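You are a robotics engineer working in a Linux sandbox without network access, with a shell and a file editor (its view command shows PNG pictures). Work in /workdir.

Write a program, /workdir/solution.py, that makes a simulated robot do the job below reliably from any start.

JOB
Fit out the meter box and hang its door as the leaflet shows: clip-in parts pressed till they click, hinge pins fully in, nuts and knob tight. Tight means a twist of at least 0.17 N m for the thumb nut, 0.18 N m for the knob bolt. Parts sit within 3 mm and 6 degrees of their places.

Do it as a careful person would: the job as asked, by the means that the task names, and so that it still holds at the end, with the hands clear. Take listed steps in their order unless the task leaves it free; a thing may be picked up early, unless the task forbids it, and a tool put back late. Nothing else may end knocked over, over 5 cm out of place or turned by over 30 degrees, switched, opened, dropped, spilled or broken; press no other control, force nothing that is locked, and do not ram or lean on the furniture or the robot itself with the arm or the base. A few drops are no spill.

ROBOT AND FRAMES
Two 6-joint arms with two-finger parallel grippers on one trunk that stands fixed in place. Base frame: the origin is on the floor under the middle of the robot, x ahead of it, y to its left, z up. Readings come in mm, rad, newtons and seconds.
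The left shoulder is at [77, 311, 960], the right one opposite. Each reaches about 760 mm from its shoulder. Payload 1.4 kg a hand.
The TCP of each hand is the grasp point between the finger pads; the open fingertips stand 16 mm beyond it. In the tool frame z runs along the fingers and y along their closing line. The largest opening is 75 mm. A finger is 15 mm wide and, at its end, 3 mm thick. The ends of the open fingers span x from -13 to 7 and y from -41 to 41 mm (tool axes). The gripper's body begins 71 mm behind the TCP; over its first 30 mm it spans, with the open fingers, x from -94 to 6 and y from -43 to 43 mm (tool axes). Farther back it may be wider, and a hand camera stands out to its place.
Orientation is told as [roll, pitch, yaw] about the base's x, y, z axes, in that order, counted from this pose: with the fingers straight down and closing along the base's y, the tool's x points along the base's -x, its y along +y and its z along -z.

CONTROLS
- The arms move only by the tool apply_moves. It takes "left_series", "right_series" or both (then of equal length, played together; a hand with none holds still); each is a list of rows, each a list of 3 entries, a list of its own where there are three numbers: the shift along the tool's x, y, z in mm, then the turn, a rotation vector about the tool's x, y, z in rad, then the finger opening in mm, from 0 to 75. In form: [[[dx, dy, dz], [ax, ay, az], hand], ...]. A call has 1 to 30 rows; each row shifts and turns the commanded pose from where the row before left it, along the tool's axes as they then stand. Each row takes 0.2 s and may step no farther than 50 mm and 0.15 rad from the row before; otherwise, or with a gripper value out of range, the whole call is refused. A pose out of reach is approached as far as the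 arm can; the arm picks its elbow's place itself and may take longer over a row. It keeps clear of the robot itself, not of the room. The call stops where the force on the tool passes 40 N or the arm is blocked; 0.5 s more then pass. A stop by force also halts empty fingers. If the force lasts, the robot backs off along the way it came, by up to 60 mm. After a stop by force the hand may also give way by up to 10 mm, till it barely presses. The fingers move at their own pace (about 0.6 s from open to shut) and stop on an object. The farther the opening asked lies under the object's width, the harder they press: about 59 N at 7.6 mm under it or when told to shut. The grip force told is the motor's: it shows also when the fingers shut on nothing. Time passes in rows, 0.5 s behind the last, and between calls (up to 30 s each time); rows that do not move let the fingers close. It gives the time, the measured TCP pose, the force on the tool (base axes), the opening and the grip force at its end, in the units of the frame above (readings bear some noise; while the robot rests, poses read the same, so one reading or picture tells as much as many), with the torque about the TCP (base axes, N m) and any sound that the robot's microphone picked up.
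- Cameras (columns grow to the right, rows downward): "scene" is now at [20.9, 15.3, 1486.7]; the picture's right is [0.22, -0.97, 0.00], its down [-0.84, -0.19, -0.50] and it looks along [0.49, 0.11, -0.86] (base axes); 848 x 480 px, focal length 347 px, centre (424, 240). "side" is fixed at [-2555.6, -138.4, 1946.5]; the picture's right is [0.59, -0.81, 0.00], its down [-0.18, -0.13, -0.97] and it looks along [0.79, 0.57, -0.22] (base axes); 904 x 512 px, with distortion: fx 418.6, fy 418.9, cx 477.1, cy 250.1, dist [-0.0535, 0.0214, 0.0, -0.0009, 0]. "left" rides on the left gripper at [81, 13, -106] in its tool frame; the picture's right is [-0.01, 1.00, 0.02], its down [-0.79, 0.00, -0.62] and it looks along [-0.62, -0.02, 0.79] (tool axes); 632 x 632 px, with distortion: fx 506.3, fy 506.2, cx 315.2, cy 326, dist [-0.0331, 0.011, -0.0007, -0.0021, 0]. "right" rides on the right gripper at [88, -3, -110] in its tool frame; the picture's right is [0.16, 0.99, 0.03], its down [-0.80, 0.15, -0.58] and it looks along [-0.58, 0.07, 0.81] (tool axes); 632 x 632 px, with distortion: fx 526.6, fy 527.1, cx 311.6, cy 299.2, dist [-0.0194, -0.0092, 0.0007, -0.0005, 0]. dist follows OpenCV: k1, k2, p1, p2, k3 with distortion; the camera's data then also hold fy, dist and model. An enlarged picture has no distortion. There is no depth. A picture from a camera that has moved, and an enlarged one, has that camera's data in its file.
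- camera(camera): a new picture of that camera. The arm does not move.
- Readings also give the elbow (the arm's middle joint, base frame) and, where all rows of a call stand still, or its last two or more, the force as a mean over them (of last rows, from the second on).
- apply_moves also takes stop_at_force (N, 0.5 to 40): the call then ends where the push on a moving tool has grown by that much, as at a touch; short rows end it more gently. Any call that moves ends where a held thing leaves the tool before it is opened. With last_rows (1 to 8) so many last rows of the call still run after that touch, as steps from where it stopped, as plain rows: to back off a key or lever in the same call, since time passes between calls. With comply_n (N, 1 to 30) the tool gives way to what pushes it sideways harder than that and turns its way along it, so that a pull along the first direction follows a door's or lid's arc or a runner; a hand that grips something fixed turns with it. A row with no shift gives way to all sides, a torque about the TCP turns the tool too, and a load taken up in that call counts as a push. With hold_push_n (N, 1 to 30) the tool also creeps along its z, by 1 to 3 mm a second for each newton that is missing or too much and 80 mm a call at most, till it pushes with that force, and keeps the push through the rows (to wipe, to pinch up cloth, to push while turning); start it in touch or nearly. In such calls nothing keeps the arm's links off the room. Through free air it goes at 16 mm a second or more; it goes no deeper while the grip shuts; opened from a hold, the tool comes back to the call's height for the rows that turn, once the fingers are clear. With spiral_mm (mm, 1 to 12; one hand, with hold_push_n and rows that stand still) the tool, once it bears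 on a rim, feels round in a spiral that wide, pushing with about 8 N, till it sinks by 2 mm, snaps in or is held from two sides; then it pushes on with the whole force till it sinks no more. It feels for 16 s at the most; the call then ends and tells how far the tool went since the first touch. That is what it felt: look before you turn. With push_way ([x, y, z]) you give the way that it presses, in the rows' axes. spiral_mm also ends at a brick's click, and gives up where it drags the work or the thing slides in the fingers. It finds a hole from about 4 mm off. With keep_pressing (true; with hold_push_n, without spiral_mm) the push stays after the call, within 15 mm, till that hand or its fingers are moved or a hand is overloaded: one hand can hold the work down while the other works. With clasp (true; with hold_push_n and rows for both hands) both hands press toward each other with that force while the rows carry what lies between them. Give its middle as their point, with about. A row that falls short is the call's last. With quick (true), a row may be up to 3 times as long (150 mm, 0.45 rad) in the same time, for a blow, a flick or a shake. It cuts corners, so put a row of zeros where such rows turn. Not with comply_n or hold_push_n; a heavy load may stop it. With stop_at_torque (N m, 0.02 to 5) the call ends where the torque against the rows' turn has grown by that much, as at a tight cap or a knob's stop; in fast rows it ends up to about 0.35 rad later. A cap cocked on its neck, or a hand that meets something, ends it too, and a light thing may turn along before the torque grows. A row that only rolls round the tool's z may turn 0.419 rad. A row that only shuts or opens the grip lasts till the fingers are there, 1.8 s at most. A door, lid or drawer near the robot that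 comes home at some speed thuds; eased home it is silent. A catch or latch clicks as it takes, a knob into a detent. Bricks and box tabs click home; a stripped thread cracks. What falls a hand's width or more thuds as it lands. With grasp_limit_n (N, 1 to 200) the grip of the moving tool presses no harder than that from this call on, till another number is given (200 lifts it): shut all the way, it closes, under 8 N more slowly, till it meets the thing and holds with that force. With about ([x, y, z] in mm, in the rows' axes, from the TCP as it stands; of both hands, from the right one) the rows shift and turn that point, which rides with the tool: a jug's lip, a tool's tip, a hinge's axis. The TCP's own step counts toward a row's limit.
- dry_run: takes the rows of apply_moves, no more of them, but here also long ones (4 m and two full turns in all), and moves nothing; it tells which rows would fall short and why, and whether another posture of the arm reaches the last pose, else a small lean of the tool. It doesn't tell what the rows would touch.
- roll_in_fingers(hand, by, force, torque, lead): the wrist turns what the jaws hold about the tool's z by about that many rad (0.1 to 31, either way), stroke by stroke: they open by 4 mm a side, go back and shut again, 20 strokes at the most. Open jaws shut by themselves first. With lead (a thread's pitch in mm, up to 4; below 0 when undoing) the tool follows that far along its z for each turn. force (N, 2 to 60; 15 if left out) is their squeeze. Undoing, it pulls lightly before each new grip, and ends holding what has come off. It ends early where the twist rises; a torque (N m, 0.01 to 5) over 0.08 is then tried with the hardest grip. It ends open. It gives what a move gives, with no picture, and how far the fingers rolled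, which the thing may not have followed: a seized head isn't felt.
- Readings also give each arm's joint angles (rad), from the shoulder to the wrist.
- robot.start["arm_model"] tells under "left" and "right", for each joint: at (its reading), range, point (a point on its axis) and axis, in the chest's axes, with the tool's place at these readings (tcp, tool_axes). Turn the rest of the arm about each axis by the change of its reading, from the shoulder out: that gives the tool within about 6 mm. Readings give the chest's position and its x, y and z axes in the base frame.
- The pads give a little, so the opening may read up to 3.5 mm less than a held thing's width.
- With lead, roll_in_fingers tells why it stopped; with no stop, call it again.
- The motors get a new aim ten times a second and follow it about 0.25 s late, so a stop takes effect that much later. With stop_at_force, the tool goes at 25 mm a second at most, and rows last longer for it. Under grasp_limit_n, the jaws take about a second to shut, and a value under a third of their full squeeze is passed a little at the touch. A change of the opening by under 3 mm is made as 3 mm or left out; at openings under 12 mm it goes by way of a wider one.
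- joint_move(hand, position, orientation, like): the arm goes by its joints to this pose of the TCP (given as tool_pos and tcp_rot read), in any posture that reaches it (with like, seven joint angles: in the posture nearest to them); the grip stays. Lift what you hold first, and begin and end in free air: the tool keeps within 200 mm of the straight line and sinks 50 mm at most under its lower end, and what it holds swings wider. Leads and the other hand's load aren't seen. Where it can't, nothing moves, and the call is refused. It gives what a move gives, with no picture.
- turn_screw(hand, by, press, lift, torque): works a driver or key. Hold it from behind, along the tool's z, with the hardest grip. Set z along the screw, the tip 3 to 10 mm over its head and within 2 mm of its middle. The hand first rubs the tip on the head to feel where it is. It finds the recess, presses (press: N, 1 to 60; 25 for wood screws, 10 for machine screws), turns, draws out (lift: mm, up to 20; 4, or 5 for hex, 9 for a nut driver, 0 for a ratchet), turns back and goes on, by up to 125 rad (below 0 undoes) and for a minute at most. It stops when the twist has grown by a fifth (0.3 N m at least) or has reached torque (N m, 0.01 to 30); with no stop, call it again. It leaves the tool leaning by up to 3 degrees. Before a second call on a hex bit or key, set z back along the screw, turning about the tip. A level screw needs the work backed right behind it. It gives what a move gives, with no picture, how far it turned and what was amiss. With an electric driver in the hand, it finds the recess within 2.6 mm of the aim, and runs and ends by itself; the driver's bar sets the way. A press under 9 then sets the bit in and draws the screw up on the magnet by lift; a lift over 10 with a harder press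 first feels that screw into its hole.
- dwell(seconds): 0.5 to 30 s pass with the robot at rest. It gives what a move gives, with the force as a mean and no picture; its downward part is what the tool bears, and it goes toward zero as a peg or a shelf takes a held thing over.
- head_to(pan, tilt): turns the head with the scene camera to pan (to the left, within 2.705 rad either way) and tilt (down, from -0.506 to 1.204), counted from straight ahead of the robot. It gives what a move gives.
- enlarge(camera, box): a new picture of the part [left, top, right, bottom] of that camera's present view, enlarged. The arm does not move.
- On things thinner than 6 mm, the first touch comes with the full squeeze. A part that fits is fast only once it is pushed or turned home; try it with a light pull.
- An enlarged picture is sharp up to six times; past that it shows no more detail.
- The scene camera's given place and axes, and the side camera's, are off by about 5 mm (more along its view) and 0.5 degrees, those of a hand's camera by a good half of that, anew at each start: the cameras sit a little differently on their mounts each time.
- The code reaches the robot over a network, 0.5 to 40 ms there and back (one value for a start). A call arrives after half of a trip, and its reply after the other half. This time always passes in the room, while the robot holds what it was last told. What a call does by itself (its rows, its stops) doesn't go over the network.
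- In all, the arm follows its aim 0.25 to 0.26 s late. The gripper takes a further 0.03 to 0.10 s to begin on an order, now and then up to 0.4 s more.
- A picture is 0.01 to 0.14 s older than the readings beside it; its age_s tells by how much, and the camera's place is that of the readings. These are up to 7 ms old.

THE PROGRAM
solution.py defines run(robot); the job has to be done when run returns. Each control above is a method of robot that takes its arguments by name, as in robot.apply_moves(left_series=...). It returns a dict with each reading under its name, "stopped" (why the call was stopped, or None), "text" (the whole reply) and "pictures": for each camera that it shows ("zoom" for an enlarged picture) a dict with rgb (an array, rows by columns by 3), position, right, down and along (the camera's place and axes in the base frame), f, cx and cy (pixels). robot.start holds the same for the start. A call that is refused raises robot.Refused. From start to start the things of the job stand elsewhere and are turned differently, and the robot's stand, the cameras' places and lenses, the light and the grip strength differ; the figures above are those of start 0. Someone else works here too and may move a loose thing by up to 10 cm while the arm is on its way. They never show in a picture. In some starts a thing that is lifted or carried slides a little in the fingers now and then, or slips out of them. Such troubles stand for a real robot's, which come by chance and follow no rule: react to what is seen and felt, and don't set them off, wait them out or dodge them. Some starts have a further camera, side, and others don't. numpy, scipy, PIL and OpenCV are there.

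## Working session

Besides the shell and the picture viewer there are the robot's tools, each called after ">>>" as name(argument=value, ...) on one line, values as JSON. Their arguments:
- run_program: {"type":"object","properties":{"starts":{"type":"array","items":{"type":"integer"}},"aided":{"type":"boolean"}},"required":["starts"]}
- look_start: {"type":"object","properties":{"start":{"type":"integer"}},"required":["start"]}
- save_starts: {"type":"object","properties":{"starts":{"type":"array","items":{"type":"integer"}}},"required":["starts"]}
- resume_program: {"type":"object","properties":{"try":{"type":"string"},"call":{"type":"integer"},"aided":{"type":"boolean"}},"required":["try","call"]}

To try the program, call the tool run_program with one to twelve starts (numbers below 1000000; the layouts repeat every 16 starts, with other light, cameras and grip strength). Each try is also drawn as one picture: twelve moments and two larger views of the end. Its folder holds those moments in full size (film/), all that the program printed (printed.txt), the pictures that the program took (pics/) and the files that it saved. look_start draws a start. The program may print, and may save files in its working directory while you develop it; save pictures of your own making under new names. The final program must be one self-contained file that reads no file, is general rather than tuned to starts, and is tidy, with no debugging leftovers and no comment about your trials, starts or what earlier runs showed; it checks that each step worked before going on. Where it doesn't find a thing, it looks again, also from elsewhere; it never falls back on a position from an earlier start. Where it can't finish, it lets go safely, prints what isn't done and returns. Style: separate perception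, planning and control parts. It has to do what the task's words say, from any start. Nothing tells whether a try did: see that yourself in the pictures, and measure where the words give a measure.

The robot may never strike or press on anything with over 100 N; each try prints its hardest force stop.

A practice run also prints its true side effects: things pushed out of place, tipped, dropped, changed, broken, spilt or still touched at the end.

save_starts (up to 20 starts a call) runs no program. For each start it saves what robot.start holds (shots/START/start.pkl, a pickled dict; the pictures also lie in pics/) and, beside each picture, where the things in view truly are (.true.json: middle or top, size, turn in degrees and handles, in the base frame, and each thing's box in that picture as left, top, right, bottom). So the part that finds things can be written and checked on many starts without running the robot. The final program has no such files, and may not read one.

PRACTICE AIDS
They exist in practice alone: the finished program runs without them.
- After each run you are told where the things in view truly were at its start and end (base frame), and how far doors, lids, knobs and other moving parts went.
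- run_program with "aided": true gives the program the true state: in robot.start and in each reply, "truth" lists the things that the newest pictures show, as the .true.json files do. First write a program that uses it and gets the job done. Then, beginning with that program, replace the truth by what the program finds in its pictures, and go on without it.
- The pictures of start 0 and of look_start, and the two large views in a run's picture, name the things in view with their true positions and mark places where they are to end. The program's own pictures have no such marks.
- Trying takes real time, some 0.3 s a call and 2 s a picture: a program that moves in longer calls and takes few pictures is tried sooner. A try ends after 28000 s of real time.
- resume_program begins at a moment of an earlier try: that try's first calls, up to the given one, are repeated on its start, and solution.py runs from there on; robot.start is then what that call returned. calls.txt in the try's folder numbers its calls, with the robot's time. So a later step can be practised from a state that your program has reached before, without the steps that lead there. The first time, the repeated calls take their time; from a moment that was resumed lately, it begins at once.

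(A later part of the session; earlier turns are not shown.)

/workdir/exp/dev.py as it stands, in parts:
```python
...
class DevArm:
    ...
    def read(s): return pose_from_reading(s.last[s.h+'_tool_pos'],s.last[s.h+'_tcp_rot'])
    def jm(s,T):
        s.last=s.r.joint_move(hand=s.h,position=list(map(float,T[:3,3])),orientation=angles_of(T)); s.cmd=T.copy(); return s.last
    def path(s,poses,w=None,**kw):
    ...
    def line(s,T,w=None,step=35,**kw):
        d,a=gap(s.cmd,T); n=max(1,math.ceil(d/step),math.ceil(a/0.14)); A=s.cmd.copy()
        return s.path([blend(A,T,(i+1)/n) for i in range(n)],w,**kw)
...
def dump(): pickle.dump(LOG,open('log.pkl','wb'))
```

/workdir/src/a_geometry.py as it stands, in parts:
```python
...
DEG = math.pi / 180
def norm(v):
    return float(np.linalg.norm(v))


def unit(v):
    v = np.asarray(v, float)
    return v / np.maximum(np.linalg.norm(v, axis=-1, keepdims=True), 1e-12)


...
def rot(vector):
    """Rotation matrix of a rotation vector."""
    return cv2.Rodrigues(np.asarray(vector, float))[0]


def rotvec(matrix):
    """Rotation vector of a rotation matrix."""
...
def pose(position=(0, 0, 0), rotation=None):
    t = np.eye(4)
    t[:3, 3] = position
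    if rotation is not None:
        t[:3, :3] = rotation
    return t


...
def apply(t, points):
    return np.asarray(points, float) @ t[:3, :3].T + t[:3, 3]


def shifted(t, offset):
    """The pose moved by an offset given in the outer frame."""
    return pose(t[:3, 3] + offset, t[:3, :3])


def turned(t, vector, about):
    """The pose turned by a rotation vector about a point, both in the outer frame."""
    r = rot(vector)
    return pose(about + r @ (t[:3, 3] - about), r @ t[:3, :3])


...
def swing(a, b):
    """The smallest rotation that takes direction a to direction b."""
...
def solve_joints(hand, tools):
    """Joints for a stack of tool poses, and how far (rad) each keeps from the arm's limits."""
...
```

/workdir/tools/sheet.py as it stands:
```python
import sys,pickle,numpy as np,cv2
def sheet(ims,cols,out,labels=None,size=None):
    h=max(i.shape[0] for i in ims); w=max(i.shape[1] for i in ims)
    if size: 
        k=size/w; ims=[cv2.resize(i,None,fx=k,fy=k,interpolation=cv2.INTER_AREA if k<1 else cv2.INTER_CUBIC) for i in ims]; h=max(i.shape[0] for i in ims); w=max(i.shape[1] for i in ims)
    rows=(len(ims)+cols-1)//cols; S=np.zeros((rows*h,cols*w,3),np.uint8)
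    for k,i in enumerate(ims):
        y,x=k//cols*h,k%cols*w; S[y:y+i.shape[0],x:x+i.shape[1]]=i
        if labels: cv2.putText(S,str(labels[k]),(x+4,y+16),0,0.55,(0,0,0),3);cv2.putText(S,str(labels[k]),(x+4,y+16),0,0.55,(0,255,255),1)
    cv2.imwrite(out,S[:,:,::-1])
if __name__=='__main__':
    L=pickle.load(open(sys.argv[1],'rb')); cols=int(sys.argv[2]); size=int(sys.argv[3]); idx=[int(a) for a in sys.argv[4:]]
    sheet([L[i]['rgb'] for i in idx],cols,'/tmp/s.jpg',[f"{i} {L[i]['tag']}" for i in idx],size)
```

View /tmp/s.jpg

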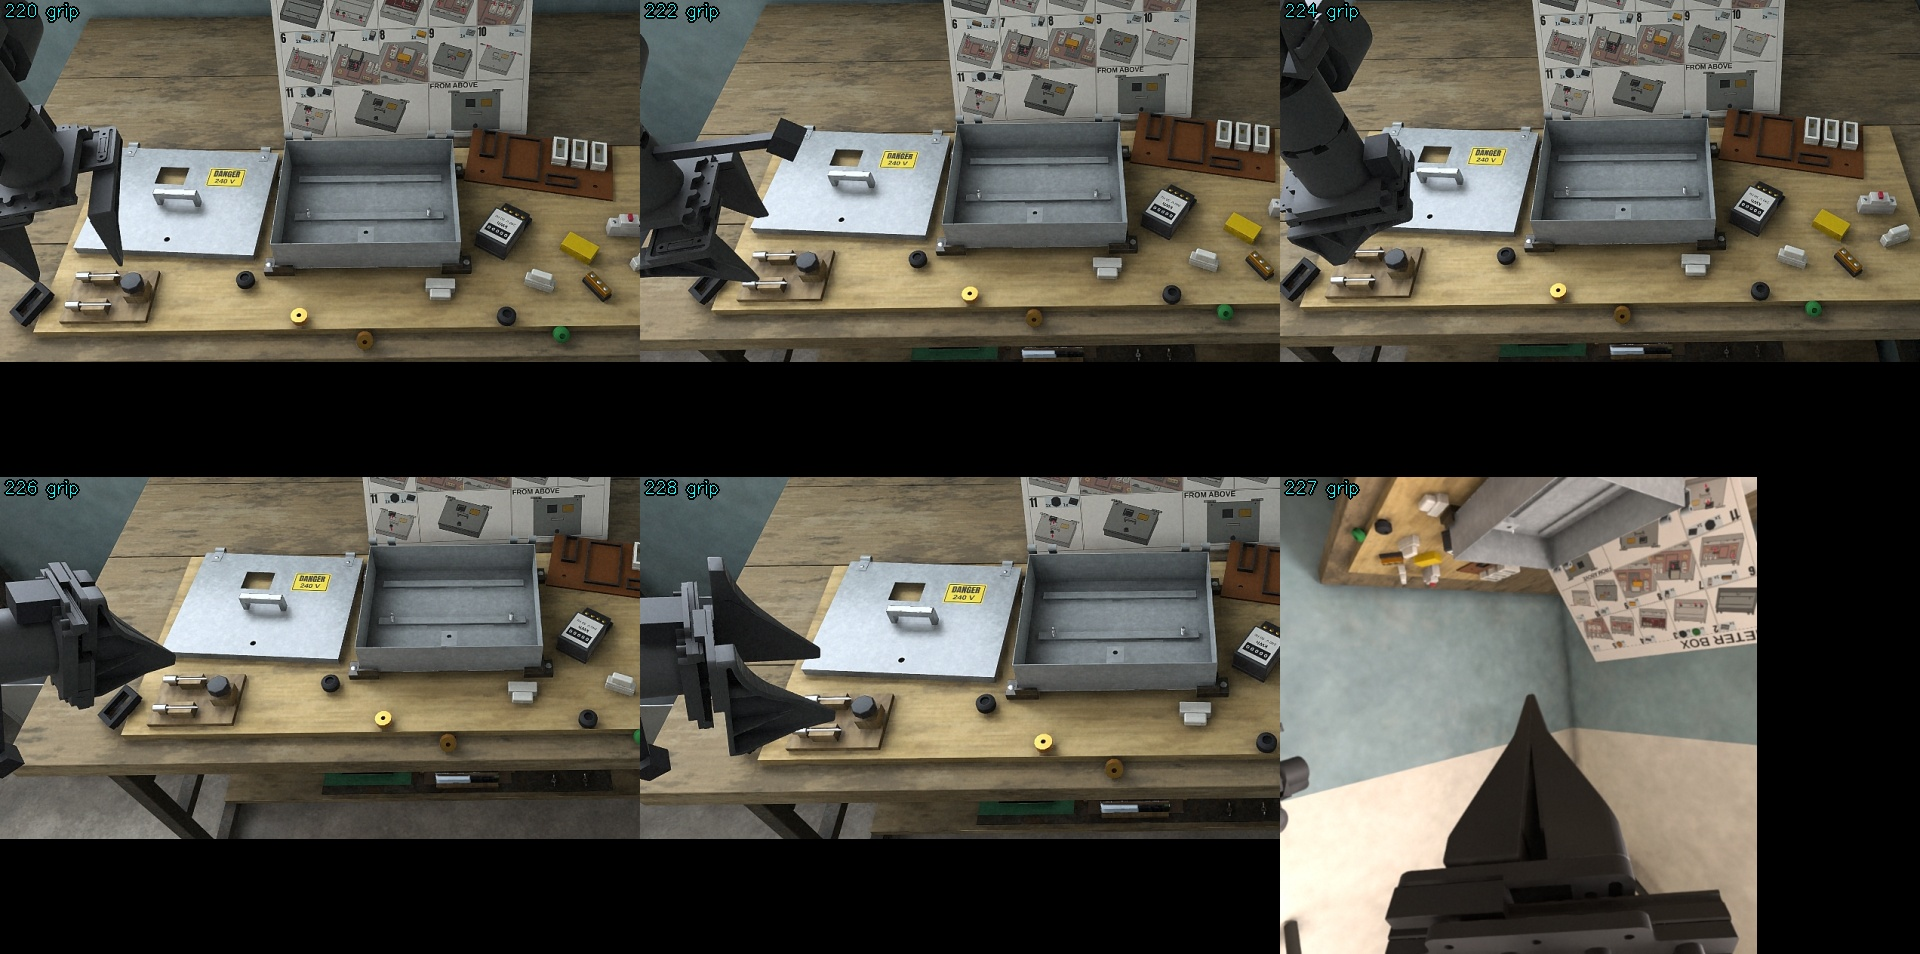

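View /tmp/s2.jpg

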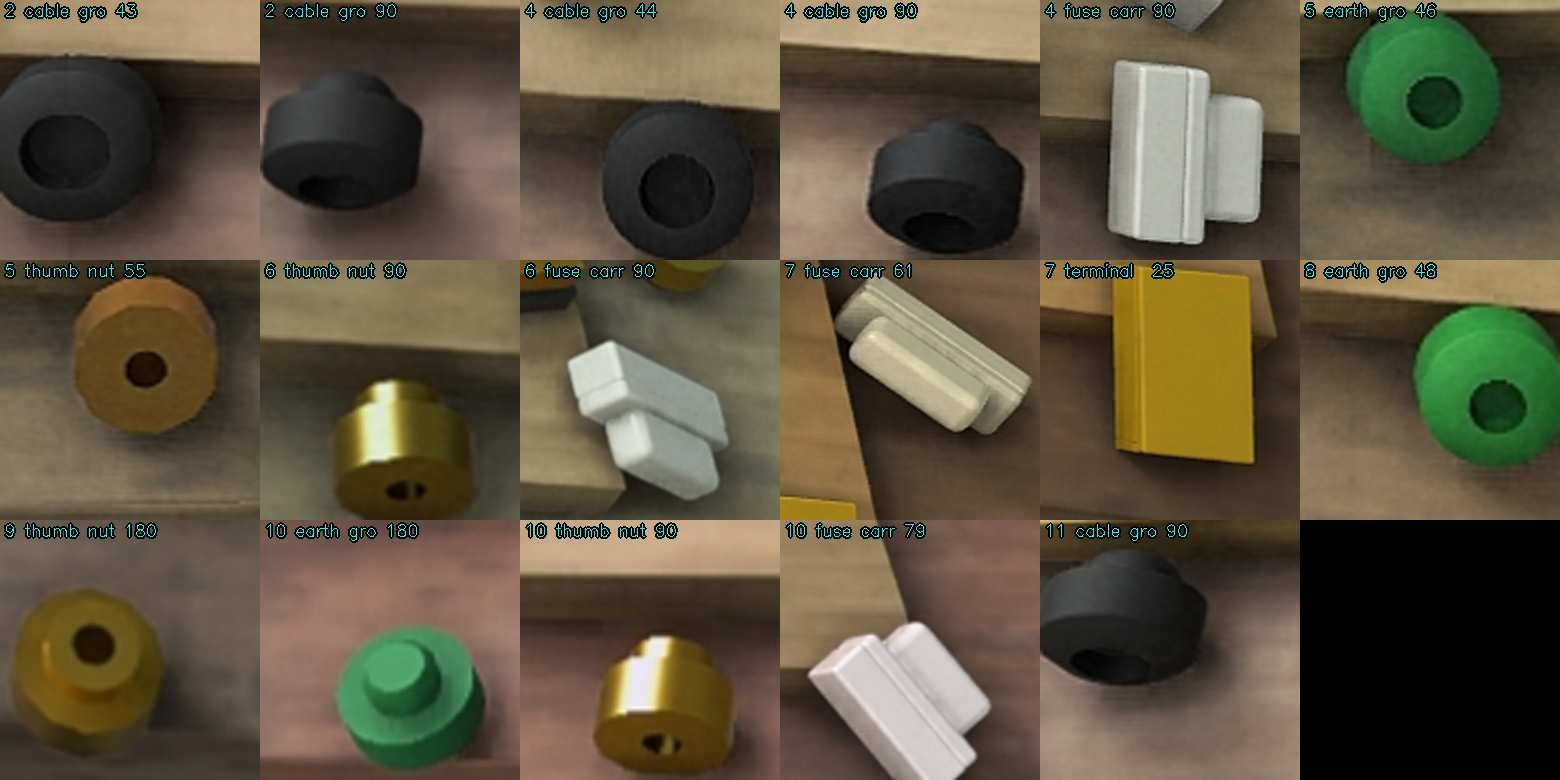

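```bash
cd /workdir; cat > /tmp/a.py <<'EOF'
import sys,pickle; sys.path[:0]=['/workdir/src','/workdir/tools']
from a_geometry import *
np.set_printoptions(precision=1,suppress=True,linewidth=200)
L=pickle.load(open('data/views5.pkl','rb'))
for i,p in enumerate(L):
    if p['cam']=='left' and not p['zoom'] and (i<24 or i%4==0 or i>220):
        a=p['arms']['left']; print(i,a['cmd'][:3,3],a['read'][:3,3]-a['cmd'][:3,3],rotvec(a['read'][:3,:3]@a['cmd'][:3,:3].T)/DEG,'%.2f'%solve_joints('left',a['cmd'])[1])
EOF
python3 /tmp/a.py
```

```text
2 [514.    7.6 915.6] [ 1.  -0.9  4.6] [-0.8  0.  -0.3] 0.17
3 [514.    7.6 915.6] [ -4.   -3.2 -11. ] [ 0.8  1.2 -0.9] 0.17
4 [514.    7.6 915.6] [2.6 1.8 9.9] [-1.1 -1.   0.7] 0.17
5 [514.    7.6 915.6] [0.3 0.5 7.9] [-0.5 -0.5 -0.2] 0.17
6 [514.    7.6 915.6] [  0.    1.1 -12.3] [0.7 1.  0.3] 0.17
7 [507.7  96.  949.8] [-1.2 -1.3 -7.3] [0.6 0.7 0.4] 0.28
8 [501.3  33.  921.3] [0.7 0.6 7.9] [-0.7 -0.2 -0.2] 0.28
9 [479.3 129.2 923.9] [ 0.1 -2.3 -3.7] [0.3 0.5 0.4] 0.58
10 [494.1 184.4 960.2] [-0.6 -1.2  0.5] [ 0.  -0.4  0.5] 0.49
11 [544.5  90.5 930. ] [-0.4  1.5  4.6] [-0.5 -0.3 -0.2] 0.21
12 [528.8 184.1 984.3] [-0.7 -2.  -6. ] [0.4 0.9 0.1] 0.37
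13 [475.9 155.4 945.2] [ 1.4  0.8 -3.4] [ 0.3  0.9 -0.4] 0.57
14 [520.  204.1 927. ] [-0.6  0.   3.3] [ 0.7 -1.  -0.3] 0.49
15 [557.8 142.  937. ] [0.2 2.5 6.6] [-0.1 -0.6 -0.2] 0.17
16 [523.  225.3 924. ] [-0.6 -1.5  0.3] [0.2 0.2 0.3] 0.49
17 [523.  225.3 924. ] [ 1.3 -0.8  7. ] [ 0.4 -1.4 -0.4] 0.49
18 [523.  225.3 924. ] [ 0.3 -1.7 -6.4] [0.2 1.2 0.3] 0.49
19 [523.  225.3 924. ] [ 0.2  3.6 -6.5] [0.2 0.7 0.2] 0.49
20 [523.  225.3 924. ] [-2.9 -3.1 -3.2] [0.1 0.8 0.2] 0.49
21 [534.5 156.6 906.5] [-4.4  0.7  1.4] [-0.2  0.3 -0.5] 0.49
22 [541.4 110.2 947.8] [0.4 1.9 4.7] [-0.3 -0.7 -0.3] 0.28
23 [535.5 170.3 943.8] [-0.4 -2.1 -6.9] [0.6 1.  0.4] 0.34
24 [557.2 131.6 921.1] [-1.6 -2.1  6.1] [ 0.2 -0.8 -0.8] 0.29
28 [569.9  91.8 927.5] [0.3 0.4 4.9] [ 0.3 -0.8 -0.4] 0.25
32 [463.9 165.3 915. ] [ 1.7  1.1 -0.9] [-0.1  0.3  0.5] 0.70
36 [597.7 155.9 931.3] [0.5 3.4 6. ] [-0.1 -0.6  1. ] 0.26
40 [535.7 112.7 915.8] [0.7 2.3 4.8] [-0.1 -0.4 -0.4] 0.38
44 [564.4 461.6 918.8] [0.2 0.4 7.2] [ 0.6 -0.3  0.4] 0.22
48 [560.7 397.8 927.4] [ 1.  -0.8  0.9] [ 0.6 -0.  -0.6] 0.22
52 [351.6 405.2 926.9] [ 1.2 -0.5 -0.8] [ 0.2  0.9 -0.6] 0.71
56 [457.  496.1 900.2] [-1.3  2.9  6.4] [ 0.6 -0.4  1. ] 0.42
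60 [442.8 408.  930.1] [-0.7  0.6  1.3] [-0.1 -0.4 -0.4] 0.38
64 [403.7 316.1 907.9] [ 0.3  0.4 -1.9] [ 0.5  0.6 -0.5] 0.66
68 [441.2 219.6 920.1] [0.3 0.8 2.3] [-0.5 -0.4  0.7] 0.31
72 [428.1 222.7 911.5] [-1.4  0.1  2.1] [ 0.4 -0.7 -0.8] 0.29
76 [321.7  90.5 912.8] [ 0.8  0.5 -2. ] [ 0.3  1.  -0.2] 0.63
80 [393.1 491.9 919.7] [-0.7  0.1 -2.9] [0.1 1.3 0.3] 0.53
84 [419.  449.1 919. ] [-0.3 -1.2  2.3] [ 1.1 -0.1 -0.8] 0.42
88 [629.  210.5 942.4] [0.1 2.2 2.8] [-0.1 -0.2 -0.4] 0.14
92 [511.6 145.  916.7] [ 0.2  0.7 -7.3] [-0.3  0.8  0.7] 0.42
221 [ 330.  100. 1050.] [ -3.7 244.1 -19.5] [-0.1 -0.6 15.5] -0.18
223 [ 330.  100. 1050.] [ -2.5 244.1 -19.4] [ 0.1  0.2 14.9] -0.08
225 [ 330.  100. 1050.] [ -5.5 245.7 -18.5] [ 0.1 -0.  16.3] -0.16
227 [ 330.  100. 1050.] [ -2.8 244.9 -19.2] [ 0.4  0.6 16. ] 0.77
229 [ 330.  100. 1050.] [ -4.3 237.4 -28.4] [14.1  5.6 30. ] 0.20
```

```bash
cd /workdir
cat > src/b_solids.py <<'EOF'

# ======================================================================================
# Solid models: things are unions of convex pieces, with flat marks drawn on them.
# ======================================================================================

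class Piece:
    """A convex solid between two polygons of equal corner count, counter-clockwise from above."""

    def __init__(self, foot, top, colour, smooth=False, bevel=0.0, weight=1.0):
        self.corners = np.vstack([foot, top]).astype(float)
        self.colour, self.smooth, self.bevel, self.weight = colour, smooth, bevel, weight
        n = self.sides = len(foot)
        self.faces = [[i, (i + 1) % n, n + (i + 1) % n, n + i] for i in range(n)]
        self.faces += [list(range(n - 1, -1, -1)), list(range(n, 2 * n))]
        areas = [np.cross(self.corners[f], np.roll(self.corners[f], -1, 0)).sum(0) for f in self.faces]
        centres = np.array([self.corners[f].mean(0) for f in self.faces])
        normals = unit(areas)
        normals *= np.sign(np.sum(normals * (centres - self.corners.mean(0)), 1))[:, None]
        self.planes = np.column_stack([normals, -np.sum(normals * centres, 1)])

    def edges(self):
        """Each edge as its two corners, its two faces and whether it shows only in outline."""
        n = self.sides
        for i in range(n):
            j = (i + 1) % n
            yield i, j, i, n, False
            yield n + i, n + j, i, n + 1, False
            yield j, n + j, i, j, self.smooth

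    def moved(self, t):
        corners = apply(t, self.corners)
        return Piece(corners[:self.sides], corners[self.sides:], self.colour, self.smooth, self.bevel, self.weight)


class Mark:
    """A label or a hole's mouth: a flat polygon, seen from the side on which it runs counter-clockwise."""

    def __init__(self, corners, colour, weight=1.0):
        self.corners, self.colour, self.weight = np.asarray(corners, float), colour, weight
        self.normal = unit(np.cross(self.corners, np.roll(self.corners, -1, 0)).sum(0))

    def moved(self, t):
        return Mark(apply(t, self.corners), self.colour, self.weight)


def span(extent):
    return (-extent / 2, extent / 2) if np.isscalar(extent) else tuple(sorted(extent))


def rectangle(x, y, z):
    (x0, x1), (y0, y1) = span(x), span(y)
    return np.array([[x0, y0, z], [x1, y0, z], [x1, y1, z], [x0, y1, z]], float)


def circle(radius, z, at=(0, 0), sides=20):
    angle = (np.arange(sides) + 0.5) * 2 * math.pi / sides
    return np.column_stack([at[0] + radius * np.cos(angle), at[1] + radius * np.sin(angle), np.full(sides, z)])


def block(x, y, z, colour, **looks):
    """A cuboid; x and y are either a range or a width about zero."""
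    return Piece(rectangle(x, y, z[0]), rectangle(x, y, z[1]), colour, **looks)


def drum(radius, z, colour, at=(0, 0), sides=20, smooth=True, **looks):
    """An upright cylinder or prism; with two radii, a cone's stump."""
    lower, upper = (radius, radius) if np.isscalar(radius) else radius
    return Piece(circle(lower, z[0], at, sides), circle(upper, z[1], at, sides), colour, smooth, **looks)


def fence(at, size, wall, z, colour, **looks):
    """Four walls round an opening of the given size."""
    (x0, x1), (y0, y1) = np.add(span(size[0]), at[0]), np.add(span(size[1]), at[1])
    return [block((x0 - wall, x1 + wall), (y0 - wall, y0), z, colour, **looks),
            block((x0 - wall, x1 + wall), (y1, y1 + wall), z, colour, **looks),
            block((x0 - wall, x0), (y0, y1), z, colour, **looks),
            block((x1, x1 + wall), (y0, y1), z, colour, **looks)]


class Shape:
    """Pieces and marks, with points sampled along those of their edges that can be seen."""

    def __init__(self, items, spacing=2.0):
        self.pieces = [item for item in items if isinstance(item, Piece)]
        self.marks = [item for item in items if isinstance(item, Mark)]
        self.planes = np.vstack([p.planes for p in self.pieces])
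        self.first_plane = np.cumsum([0] + [len(p.planes) for p in self.pieces])[:-1]
        self.corners = np.vstack([item.corners for item in self.pieces + self.marks])
        self.low, self.high = self.corners.min(0), self.corners.max(0)
        self.middle = (self.low + self.high) / 2
        self.radius = float(np.linalg.norm(self.corners - self.middle, axis=1).max())
        if spacing:
            self._sample_edges(spacing)

    def distances(self, points):
        """Signed distance (a lower bound) from each point to each piece."""
        heights = points @ self.planes[:, :3].T + self.planes[:, 3]
        return np.maximum.reduceat(heights, self.first_plane, axis=-1)

    def blocks(self, points, eye):
        """Which of the points the shape hides from the eye."""
        hidden = np.zeros(len(points), bool)
        rays = unit(eye - points)
        for piece in self.pieces:
            middle = piece.corners.mean(0)
            reach = np.linalg.norm(piece.corners - middle, axis=1).max()
            offset = middle - points
            ahead = np.sum(offset * rays, 1)
            near = np.flatnonzero(~hidden & (np.sum(offset ** 2, 1) - np.maximum(ahead, 0) ** 2 < reach ** 2))
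            if len(near):
                start = points[near] @ piece.planes[:, :3].T + piece.planes[:, 3] + 0.02
                climb = piece.planes[:, :3] @ eye + piece.planes[:, 3] - start
                cross = -start / np.where(np.abs(climb) < 1e-9, 1e-9, climb)
                enter = np.where(climb < 0, cross, 0).max(1)
                hidden[near] = np.maximum(enter, 0) < np.minimum(np.where(climb >= 0, cross, 1).min(1), 1)
        return hidden

    def _sample_edges(self, spacing):
        rows, first = [], 0
        for item in self.pieces + self.marks:
            n = len(item.corners)
            if isinstance(item, Mark):
                edges = [(i, (i + 1) % n, item.normal, item.normal, False, 0.0) for i in range(n)]
            else:
                edges = [(a, b, item.planes[f, :3], item.planes[g, :3], smooth, item.bevel)
                         for a, b, f, g, smooth in item.edges()]
            for a, b, normal_a, normal_b, smooth, bevel in edges:
                length = norm(item.corners[a] - item.corners[b])
                count = max(1, round(length / spacing))
                weight = item.weight * min(1.0, 2 * length / spacing)
                rows += [(first + a, first + b, (k + 0.5) / count, *normal_a, *normal_b, smooth, bevel, weight)
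                         for k in range(count) if weight and bevel < length * min(k + 0.5, count - k - 0.5) / count]
            first += n
        rows = np.array(rows, float)
        ends, share = rows[:, :2].astype(int), rows[:, 2:3]
        points = self.corners[ends[:, 0]] * (1 - share) + self.corners[ends[:, 1]] * share
        keep, creases = self._real_edges(points, rows[:, 3:6], rows[:, 6:9])
        self.ends, self.share, self.points = ends[keep], share[keep], points[keep]
        self.tangents = unit(self.corners[self.ends[:, 1]] - self.corners[self.ends[:, 0]])
        self.normal_a, self.normal_b = rows[keep, 3:6], rows[keep, 6:9]
        self.smooth, self.bevel, self.weight = rows[keep, 9] > 0, rows[keep, 10], rows[keep, 11]
        self.crease = creases[keep]

    def _real_edges(self, points, normal_a, normal_b):
        """Drops edges that are buried, or that only join flush faces of one colour; flags inside corners."""
        cosine = np.sum(normal_a * normal_b, 1, keepdims=True)
        along_a, along_b = unit(cosine * normal_a - normal_b), unit(cosine * normal_b - normal_a)
        colours = np.array([p.colour for p in self.pieces] + [""])

        def colour_at(offset):
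            distances = self.distances(points + offset)
            return colours[np.where(distances.min(1) < 0, distances.argmin(1), -1)]

        own = colour_at(-0.03 * (normal_a + normal_b))
        on_a, on_b = colour_at(0.1 * along_a + 0.01 * normal_a), colour_at(0.1 * along_b + 0.01 * normal_b)
        covered = (on_a != "")[:, None]
        beyond, outward = np.where(covered, -along_b, -along_a), np.where(covered, normal_b, normal_a)
        under, over = colour_at(0.1 * beyond - 0.01 * outward), colour_at(0.1 * beyond + 0.01 * outward)
        joint = (on_a != "") != (on_b != "")
        mark = cosine[:, 0] > 0.9999
        keep = mark | ~((on_a != "") & (on_b != "") | joint & (under == own) & (over == ""))
        return keep, joint & (over != "") & ~mark


class Body:
    """A shape at a pose and scale."""

    def __init__(self, shape, place, scale=1.0):
        self.shape, self.pose, self.scale = shape, place, scale

    def at(self, place):
        return Body(self.shape, place, self.scale)

    def world(self, points):
        return apply(self.pose, np.asarray(points, float) * self.scale)

    def local(self, points):
        return (np.asarray(points, float) - self.pose[:3, 3]) @ self.pose[:3, :3] / self.scale

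    @property
    def middle(self):
        return self.world(self.shape.middle)

    @property
    def radius(self):
        return self.shape.radius * self.scale

    @property
    def corners(self):
        return self.world(self.shape.corners)

    def distance(self, points):
        return self.shape.distances(self.local(points)).min(-1) * self.scale

    def hides(self, points, eye):
        return self.shape.blocks(self.local(points), self.local(eye))

    def visible_edges(self, eye):
        """Indices, positions and weights of the edge samples that show from the eye."""
        s = self.shape
        eye = self.local(eye)
        rays = unit(eye - s.points)
        face_a, face_b = np.sum(rays * s.normal_a, 1), np.sum(rays * s.normal_b, 1)
        outline = ((face_a > 0) != (face_b > 0)) & ~s.crease
        index = np.flatnonzero(np.where(s.smooth, outline, np.maximum(face_a, face_b) > 0.03))
        index = index[~s.blocks(s.points[index], eye)]
        both = s.normal_a[index] + s.normal_b[index]
        across = unit(np.cross(rays[index], s.tangents[index]))
        across *= np.sign(np.sum(across * both, 1))[:, None]
        bulge = np.where(outline[index, None], across, unit(both)) - both
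        points = s.points[index] + (s.bevel * ~s.crease)[index, None] * bulge
        soft = (s.bevel[index] > 0) & ~outline[index]
        return index, self.world(points), s.weight[index] * np.where(soft | s.crease[index], 0.4, 1.0)

EOF
cat > tools/calib.py <<'EOF'
"""dev bundle adjustment of shape parameters + per-view poses"""
import sys,pickle,re; sys.path[:0]=['/workdir/src','/workdir/tools']
G={}
for f in ('a_geometry','b_solids'): exec(open(f'/workdir/src/{f}.py').read(),G)
globals().update({k:v for k,v in G.items() if not k.startswith('__')})
from sheet import sheet
np.set_printoptions(precision=2,suppress=True,linewidth=200)
class V:
    def __init__(s,p):
        rgb=p['rgb']; s.p=p; s.f=p['f']; s.c=np.array([p['cx'],p['cy']])-0.5
        if 'dist' in p:
            K=np.array([[p['f'],0,s.c[0]],[0,p['fy'],s.c[1]],[0,0,1]]); K2=K.copy(); K2[1,1]=p['f']
            m=cv2.initUndistortRectifyMap(K,np.array(p['dist'],float),None,K2,rgb.shape[1::-1],cv2.CV_32FC1); rgb=cv2.remap(rgb,*m,cv2.INTER_CUBIC,borderMode=cv2.BORDER_REPLICATE)
        s.rgb=rgb; s.im=cv2.GaussianBlur(np.log(rgb.astype(np.float32)+25),(0,0),0.7)
        u,_,vt=np.linalg.svd(np.column_stack([p['right'],p['down'],p['along']])); s.pose=pose(p['position'],u@vt); s.eye=s.pose[:3,3]; s.mask=None
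    def project(s,P):
        Q=(P-s.eye)@s.pose[:3,:3]; return Q[...,:2]/np.maximum(Q[...,2:],1)*s.f+s.c
def edges(v,b,others=()):
    idx,P,w=b.visible_edges(v.eye); uv=v.project(P); h,wd=v.im.shape[:2]
    ok=(uv>4).all(1)&(uv<[wd-5,h-5]).all(1)
    for o in others: ok&=~o.hides(P,v.eye)
    if v.mask is not None: ok[ok]&=~v.mask[uv[ok,1].astype(int),uv[ok,0].astype(int)]
    idx,P,w,uv=idx[ok],P[ok],w[ok],uv[ok]
    t=unit(v.project(P+0.1*b.shape.tangents[idx]@b.pose[:3,:3].T)-uv); return idx,P,w,uv,np.column_stack([-t[:,1],t[:,0]])
def peaks(v,uv,n,R):
    d=np.arange(-R-2,R+2.1,0.5); t=np.column_stack([n[:,1],-n[:,0]]); prof=0
    for k in (-2,-1,0,1,2):
        m=(uv[:,None]+n[:,None]*d[:,None]+t[:,None]*k).astype(np.float32); prof=prof+cv2.remap(v.im,m,None,cv2.INTER_LINEAR,borderMode=cv2.BORDER_REPLICATE)/5
    g=np.linalg.norm(ndimage.gaussian_filter1d(prof,1.0,axis=1,order=1),axis=2)*2
    a,b,c=g[:,:-2],g[:,1:-1],g[:,2:]; pk=(b>a)&(b>=c); off=d[1:-1]+0.25*(a-c)/np.minimum(a-2*b+c,-1e-9)*pk
    return off,pk*b**2/(b**2+0.03**2)
def shift_search(v,b,R):
    idx,P,w,uv,n=edges(v,b); k=max(1,R/20)
    im=cv2.GaussianBlur(v.im,(0,0),k); gx=cv2.Sobel(im,-1,1,0)/8*k; gy=cv2.Sobel(im,-1,0,1)/8*k
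    S=np.stack(np.meshgrid(*[np.arange(-R,R+.1,k*1.2)]*2),-1).reshape(-1,2); st=max(1,len(uv)//500); uv,n,w=uv[::st],n[::st],w[::st]
    m=(uv[:,None]+S).astype(np.float32); a=cv2.remap(gx,m,None,1); c=cv2.remap(gy,m,None,1)
    gn=np.linalg.norm(a*n[:,None,:1]+c*n[:,None,1:],axis=2); gt=np.linalg.norm(a*n[:,None,1:]-c*n[:,None,:1],axis=2); g=np.maximum(gn-gt,0)
    s=S[np.argmax(w@(g/(g+0.03)))]; c=uv.mean(0)
    r=v.pose[:3,:3]@swing([*(c-v.c),v.f],[*(c+s-v.c),v.f])@v.pose[:3,:3].T
    return b.at(turned(b.pose,rotvec(r),v.eye))
def rows(v,b,R,sig,others=()):
    idx,P,w,uv,n=edges(v,b,others); off,st=peaks(v,uv,n,R)
    sc=st*np.exp(-0.5*(off/sig)**2); k=sc.argmax(1); i=np.arange(len(k)); r=off[i,k]; ww=w*sc[i,k]
    Q=(P-v.eye)@v.pose[:3,:3]; g=np.column_stack([n,-np.sum(n*Q[:,:2],1)/Q[:,2]])*(v.f/Q[:,2:]); g=g@v.pose[:3,:3].T
    return idx,P,g,r,ww,ww.sum()/w.sum()
def fit(v,b,sigs=(10,7,5,3,3,2,2,1.2,1.2,1.2),prior=(10,0.1)):
    for sg in sigs:
        idx,P,g,r,w,q=rows(v,b,int(2.5*sg)+1,sg); c=b.middle; J=np.hstack([g,np.cross(P-c,g)])
        d=np.linalg.solve(J.T@(J*w[:,None])/sg**2/10+np.diag([prior[0]**-2]*3+[prior[1]**-2]*3),J.T@(w*r)/sg**2/10); b=b.at(shifted(turned(b.pose,d[3:],c),d[:3]))
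    return b,q
def draw(v,bs,zoom=1,others=()):
    im=cv2.resize(v.rgb,None,fx=zoom,fy=zoom,interpolation=cv2.INTER_CUBIC)
    for b in bs:
        idx,P,w,uv,n=edges(v,b,others)
        for u,m in zip((uv+.5)*zoom-.5,n):
            t=np.array([m[1],-m[0]])*1.0; cv2.line(im,tuple(((u-t)*16).astype(int)),tuple(((u+t)*16).astype(int)),(255,0,255),1,cv2.LINE_AA,4)
    return im
class Par(dict):
    def __call__(s,name,val=None,sd=2.0):
        if name not in s: s[name]=float(val); s.sd[name]=sd; s.v0[name]=float(val)
        return s[name]
    def __init__(s): s.sd={}; s.v0={}
def corners_of(items): return np.vstack([i.corners for i in items if isinstance(i,Piece)]+[i.corners for i in items if isinstance(i,Mark)])
def bundle(make,P,obs,sigs=(5,4,3,3,2,2,1.5,1.2,1.2,1.2),spacing=2.0,others=lambda i,b:()):
    """obs: list of [view, pose, scale]"""
    for sg in sigs:
        sh=Shape(make(P),spacing); names=list(P); D=[]
        for k in names:
            P[k]+=0.01; D.append((corners_of(make(P))-sh.corners)/0.01); P[k]-=0.01
        D=np.array(D); m=len(names); n=m+6*len(obs); H=np.zeros((n,n)); rhs=np.zeros(n); Q=[]
        for i,(v,T,s) in enumerate(obs):
            b=Body(sh,T,s); k=max(1,v.f/1200) if v.p['cam']!='scene' else 1
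            idx,Pw,g,r,w,q=rows(v,b,int(2.5*sg*k)+1,sg*k,others(i,b)); Q.append(q); w=w/(sg*k)**2/3
            dP=D[:,sh.ends[idx,0]]*(1-sh.share[idx])+D[:,sh.ends[idx,1]]*sh.share[idx]
            J=np.hstack([np.einsum('knj,nj->nk',dP,g@T[:3,:3])*s,g,np.cross(Pw-b.middle,g)]); j=np.r_[:m,m+6*i:m+6*i+6]
            H[np.ix_(j,j)]+=J.T@(J*w[:,None]); rhs[j]+=J.T@(w*r)
        sd=np.array([P.sd[k] for k in names]); H[np.diag_indices(n)]+=np.r_[sd**-2,np.tile([1e-2]*3+[100]*3,len(obs))]; rhs[:m]+=np.array([P.v0[k]-P[k] for k in names])/sd**2
        d=np.linalg.solve(H,rhs)
        for k,x in zip(names,d): P[k]+=x
        for i,o in enumerate(obs): e=d[m+6*i:m+6*i+6]; o[1]=shifted(turned(o[1],e[3:],Body(sh,o[1],o[2]).middle),e[:3])
    C=np.sqrt(np.diag(np.linalg.inv(H)))
    print(' '.join(f'{k}={P[k]:.2f}({c:.1f})' for k,c in zip(names,C))); print('q',np.round(Q,2))
    return Shape(make(P),spacing)
EOF
cat > tools/c_box.py <<'EOF'
from calib import *
ALONG_X=pose(rotation=rot(Y*math.pi/2))
def make(P):
    W,D,H,t=P('W',253,0.001),P('D',194),P('H',58),P('t',1.5,.3); F=P('floor',2)
    it=fence((0,0),(W-2*t,D-2*t),t,(0,H),'steel')+[block(W-2*t,D-2*t,(0,F),'steel',weight=0)]
    rh=P('rh',8)
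    for y in (P('r1',-11.5),P('r2',64)): it.append(block(P('rl',220),(y-P('rw',12)/2,y+P('rw')/2),(F,rh),'steel',weight=.5))
    for sx in (-1,1):
        at=(sx*P('sx',88),P('r1'))
        it+=[drum(P('sr',2.5),(rh,P('sh',17)),'steel',at,12),drum(P('sr2',1.8),(P('sh'),P('sh2',22)),'steel',at,12)]
        it.append(Mark(circle(P('hr',8),F,(sx*P('hx',88),P('hy',-65,5))),'hole'))
        for x0,x1 in ((P('k0',87),P('k1',99)),(P('k2',115),P('k3',127))):
            it.append(drum(P('kr',5.5),sorted((sx*x0,sx*x1)),'steel',(-P('kz',60,5),P('ky',108,5)),16).moved(ALONG_X))
    it.append(Mark(circle(P('hr2',5.5),F,(P('hx2',-44,5),P('hy'))),'hole'))
    it.append(block(P('tw',21),(-D/2+t,P('ty',-70)),(P('tz',57)-4,P('tz')),'steel'))
    it.append(Mark(circle(P('thr',3),P('tz'),(0,P('thy',-80)),12),'hole'))
    return it
if __name__=='__main__':
    P=Par(); sh=Shape(make(P),4); L=pickle.load(open('/workdir/data/views5.pkl','rb')); s=268/260
    T=pose([635.6,113.3,757],rot(Z*(-84.7*DEG)))
    obs=[];ims=[];ids=[]
    for i,p in enumerate(L):
        if p['tag'].split(' ')[0] in('box','holes','hinge'):
            v=V(p); b=shift_search(v,Body(sh,T,s),min(v.f*0.11,150) if p['cam']!='scene' else 10); b,q=fit(v,b)
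            obs.append([v,b.pose,s]); ims.append(draw(v,[b])); ids.append(f'{i} {q:.2f}')
    print(ids); sheet(ims[::5],5,'/tmp/s.jpg',ids[::5],400)
    pickle.dump({int(k.split()[0]):(o[1],float(k.split()[1])) for k,o in zip(ids,obs)},open('/tmp/init5.pkl','wb'))
EOF
cd tools; time python3 c_box.py
```

```text
Traceback (most recent call last):
  File "/workdir/tools/c_box.py", line 24, in <module>
    v=V(p); b=shift_search(v,Body(sh,T,s),min(v.f*0.11,150) if p['cam']!='scene' else 10); b,q=fit(v,b)
              ~~~~~~~~~~~~^^^^^^^^^^^^^^^^^^^^^^^^^^^^^^^^^^^^^^^^^^^^^^^^^^^^^^^^^^^^^^^
  File "/workdir/tools/calib.py", line 36, in shift_search
    m=(uv[:,None]+S).astype(np.float32); a=cv2.remap(gx,m,None,1); c=cv2.remap(gy,m,None,1)
                                           ~~~~~~~~~^^^^^^^^^^^^^
cv2.error: OpenCV(4.12.0) /io/opencv/modules/imgproc/src/imgwarp.cpp:1703: error: (-215:Assertion failed) !_map1.empty() in function 'remap'


real	0m8.790s
user	0m13.044s
sys	0m0.751s
```

View /tmp/s.jpg

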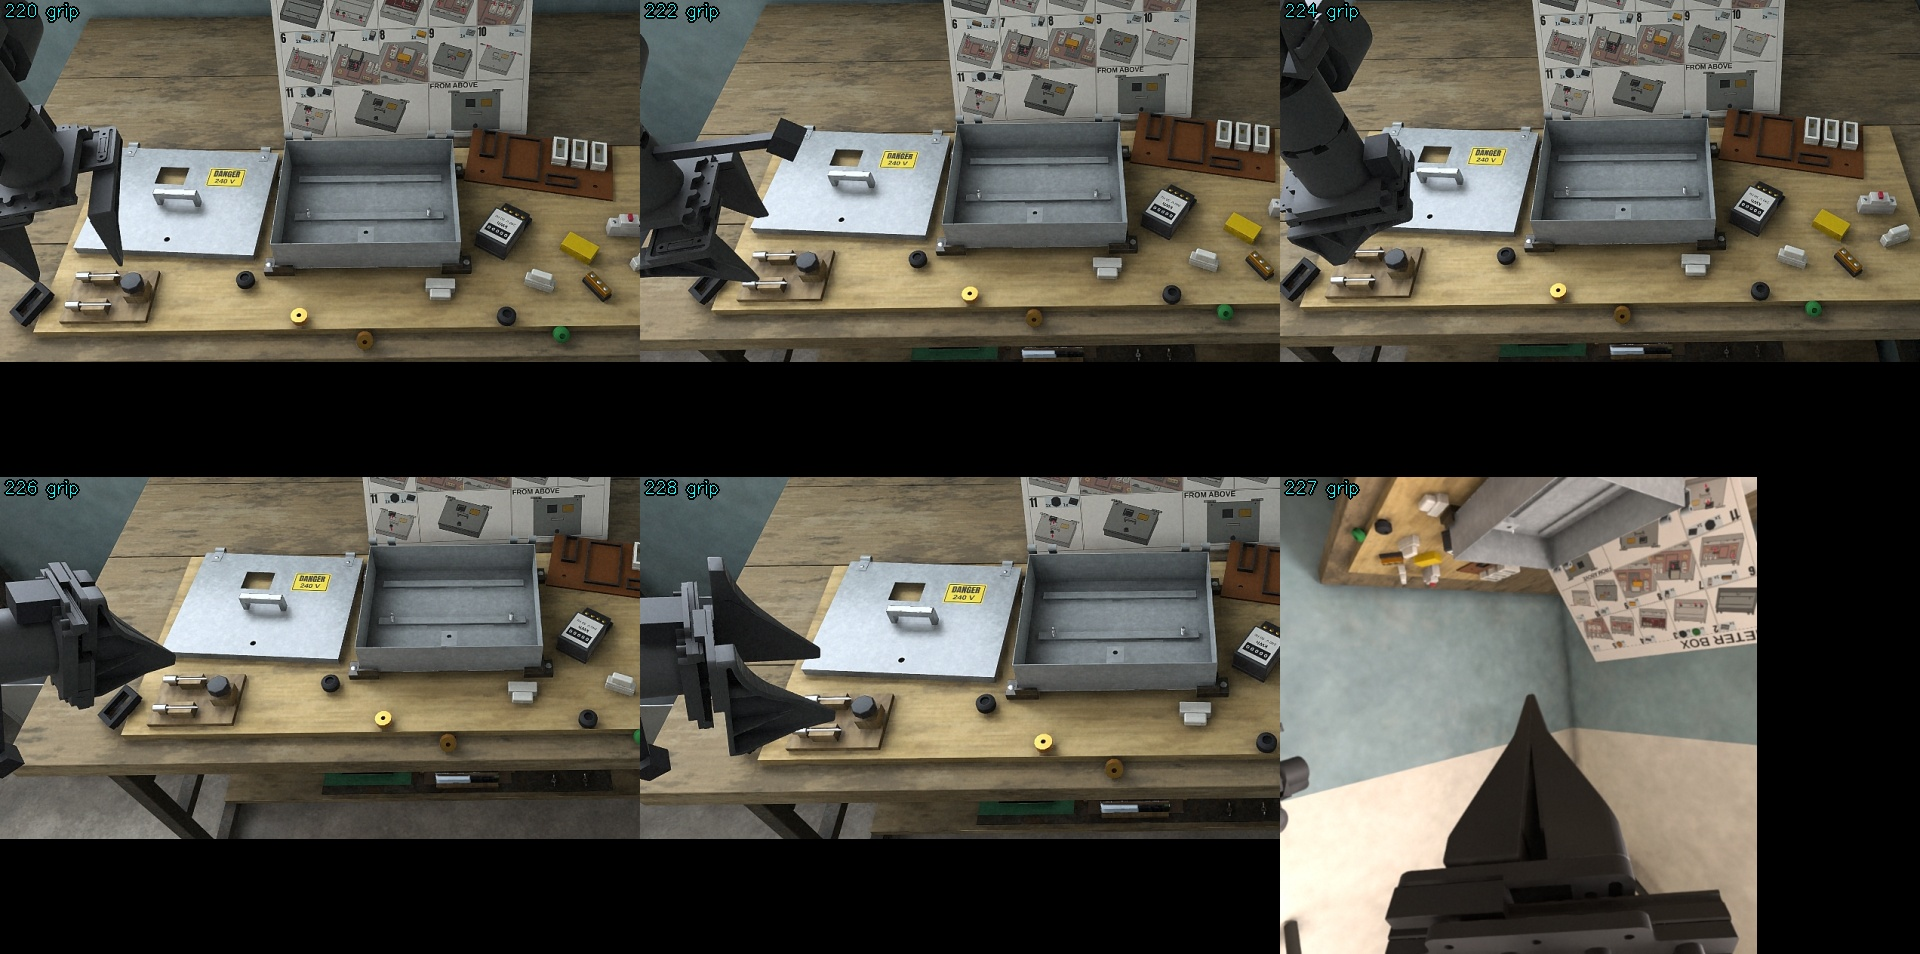

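```bash
cd /workdir/tools
sed -i 's/            v=V(p); b=shift_search/            v=V(p)\n            if len(edges(v,Body(sh,T,s))[0])<60: continue\n            b=shift_search/' c_box.py; export OMP_NUM_THREADS=1; time python3 c_box.py
```

```text
['1 0.75', '2 0.74', '3 0.72', '4 0.39', '5 0.41', '6 0.51', '7 0.37', '8 0.39', '9 0.56', '10 0.48', '11 0.36', '12 0.43', '13 0.46', '14 0.69', '15 0.38', '16 0.70', '17 0.67', '18 0.66', '19 0.62', '20 0.50', '21 0.39', '22 0.42', '23 0.41', '24 0.39', '25 0.47', '26 0.41', '27 0.57', '28 0.43', '29 0.41', '30 0.65', '31 0.64', '32 0.70', '33 0.65', '34 0.62', '35 0.44', '36 0.49', '37 0.70', '38 0.42', '39 0.45', '40 0.37', '41 0.70', '42 0.61', '43 0.57', '50 0.29', '52 0.23', '56 0.37', '58 0.31', '86 0.48', '87 0.54', '88 0.62', '89 0.60', '90 0.69', '91 0.46', '92 0.34', '93 0.47', '94 0.50', '95 0.41', '103 0.74', '104 0.73', '105 0.44', '106 0.37', '107 0.42', '108 0.42', '109 0.44', '110 0.40', '111 0.36', '112 0.34', '113 0.35', '114 0.61', '115 0.44', '116 0.44', '117 0.41', '118 0.36', '119 0.39', '120 0.37', '121 0.38', '122 0.38', '123 0.34', '124 0.36', '125 0.30', '126 0.43', '127 0.37', '128 0.42', '129 0.37', '130 0.39', '131 0.31', '132 0.38', '133 0.43', '134 0.39', '135 0.34', '136 0.35', '137 0.39', '138 0.43', '139 0.37', '140 0.39', '141 0.34', '142 0.41', '143 0.40', '144 0.52', '145 0.31', '146 0.36', '205 0.75', '206 0.39', '207 0.27', '208 0.53', '219 0.76']
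real	0m19.922s
user	0m19.770s
sys	0m1.392s
```

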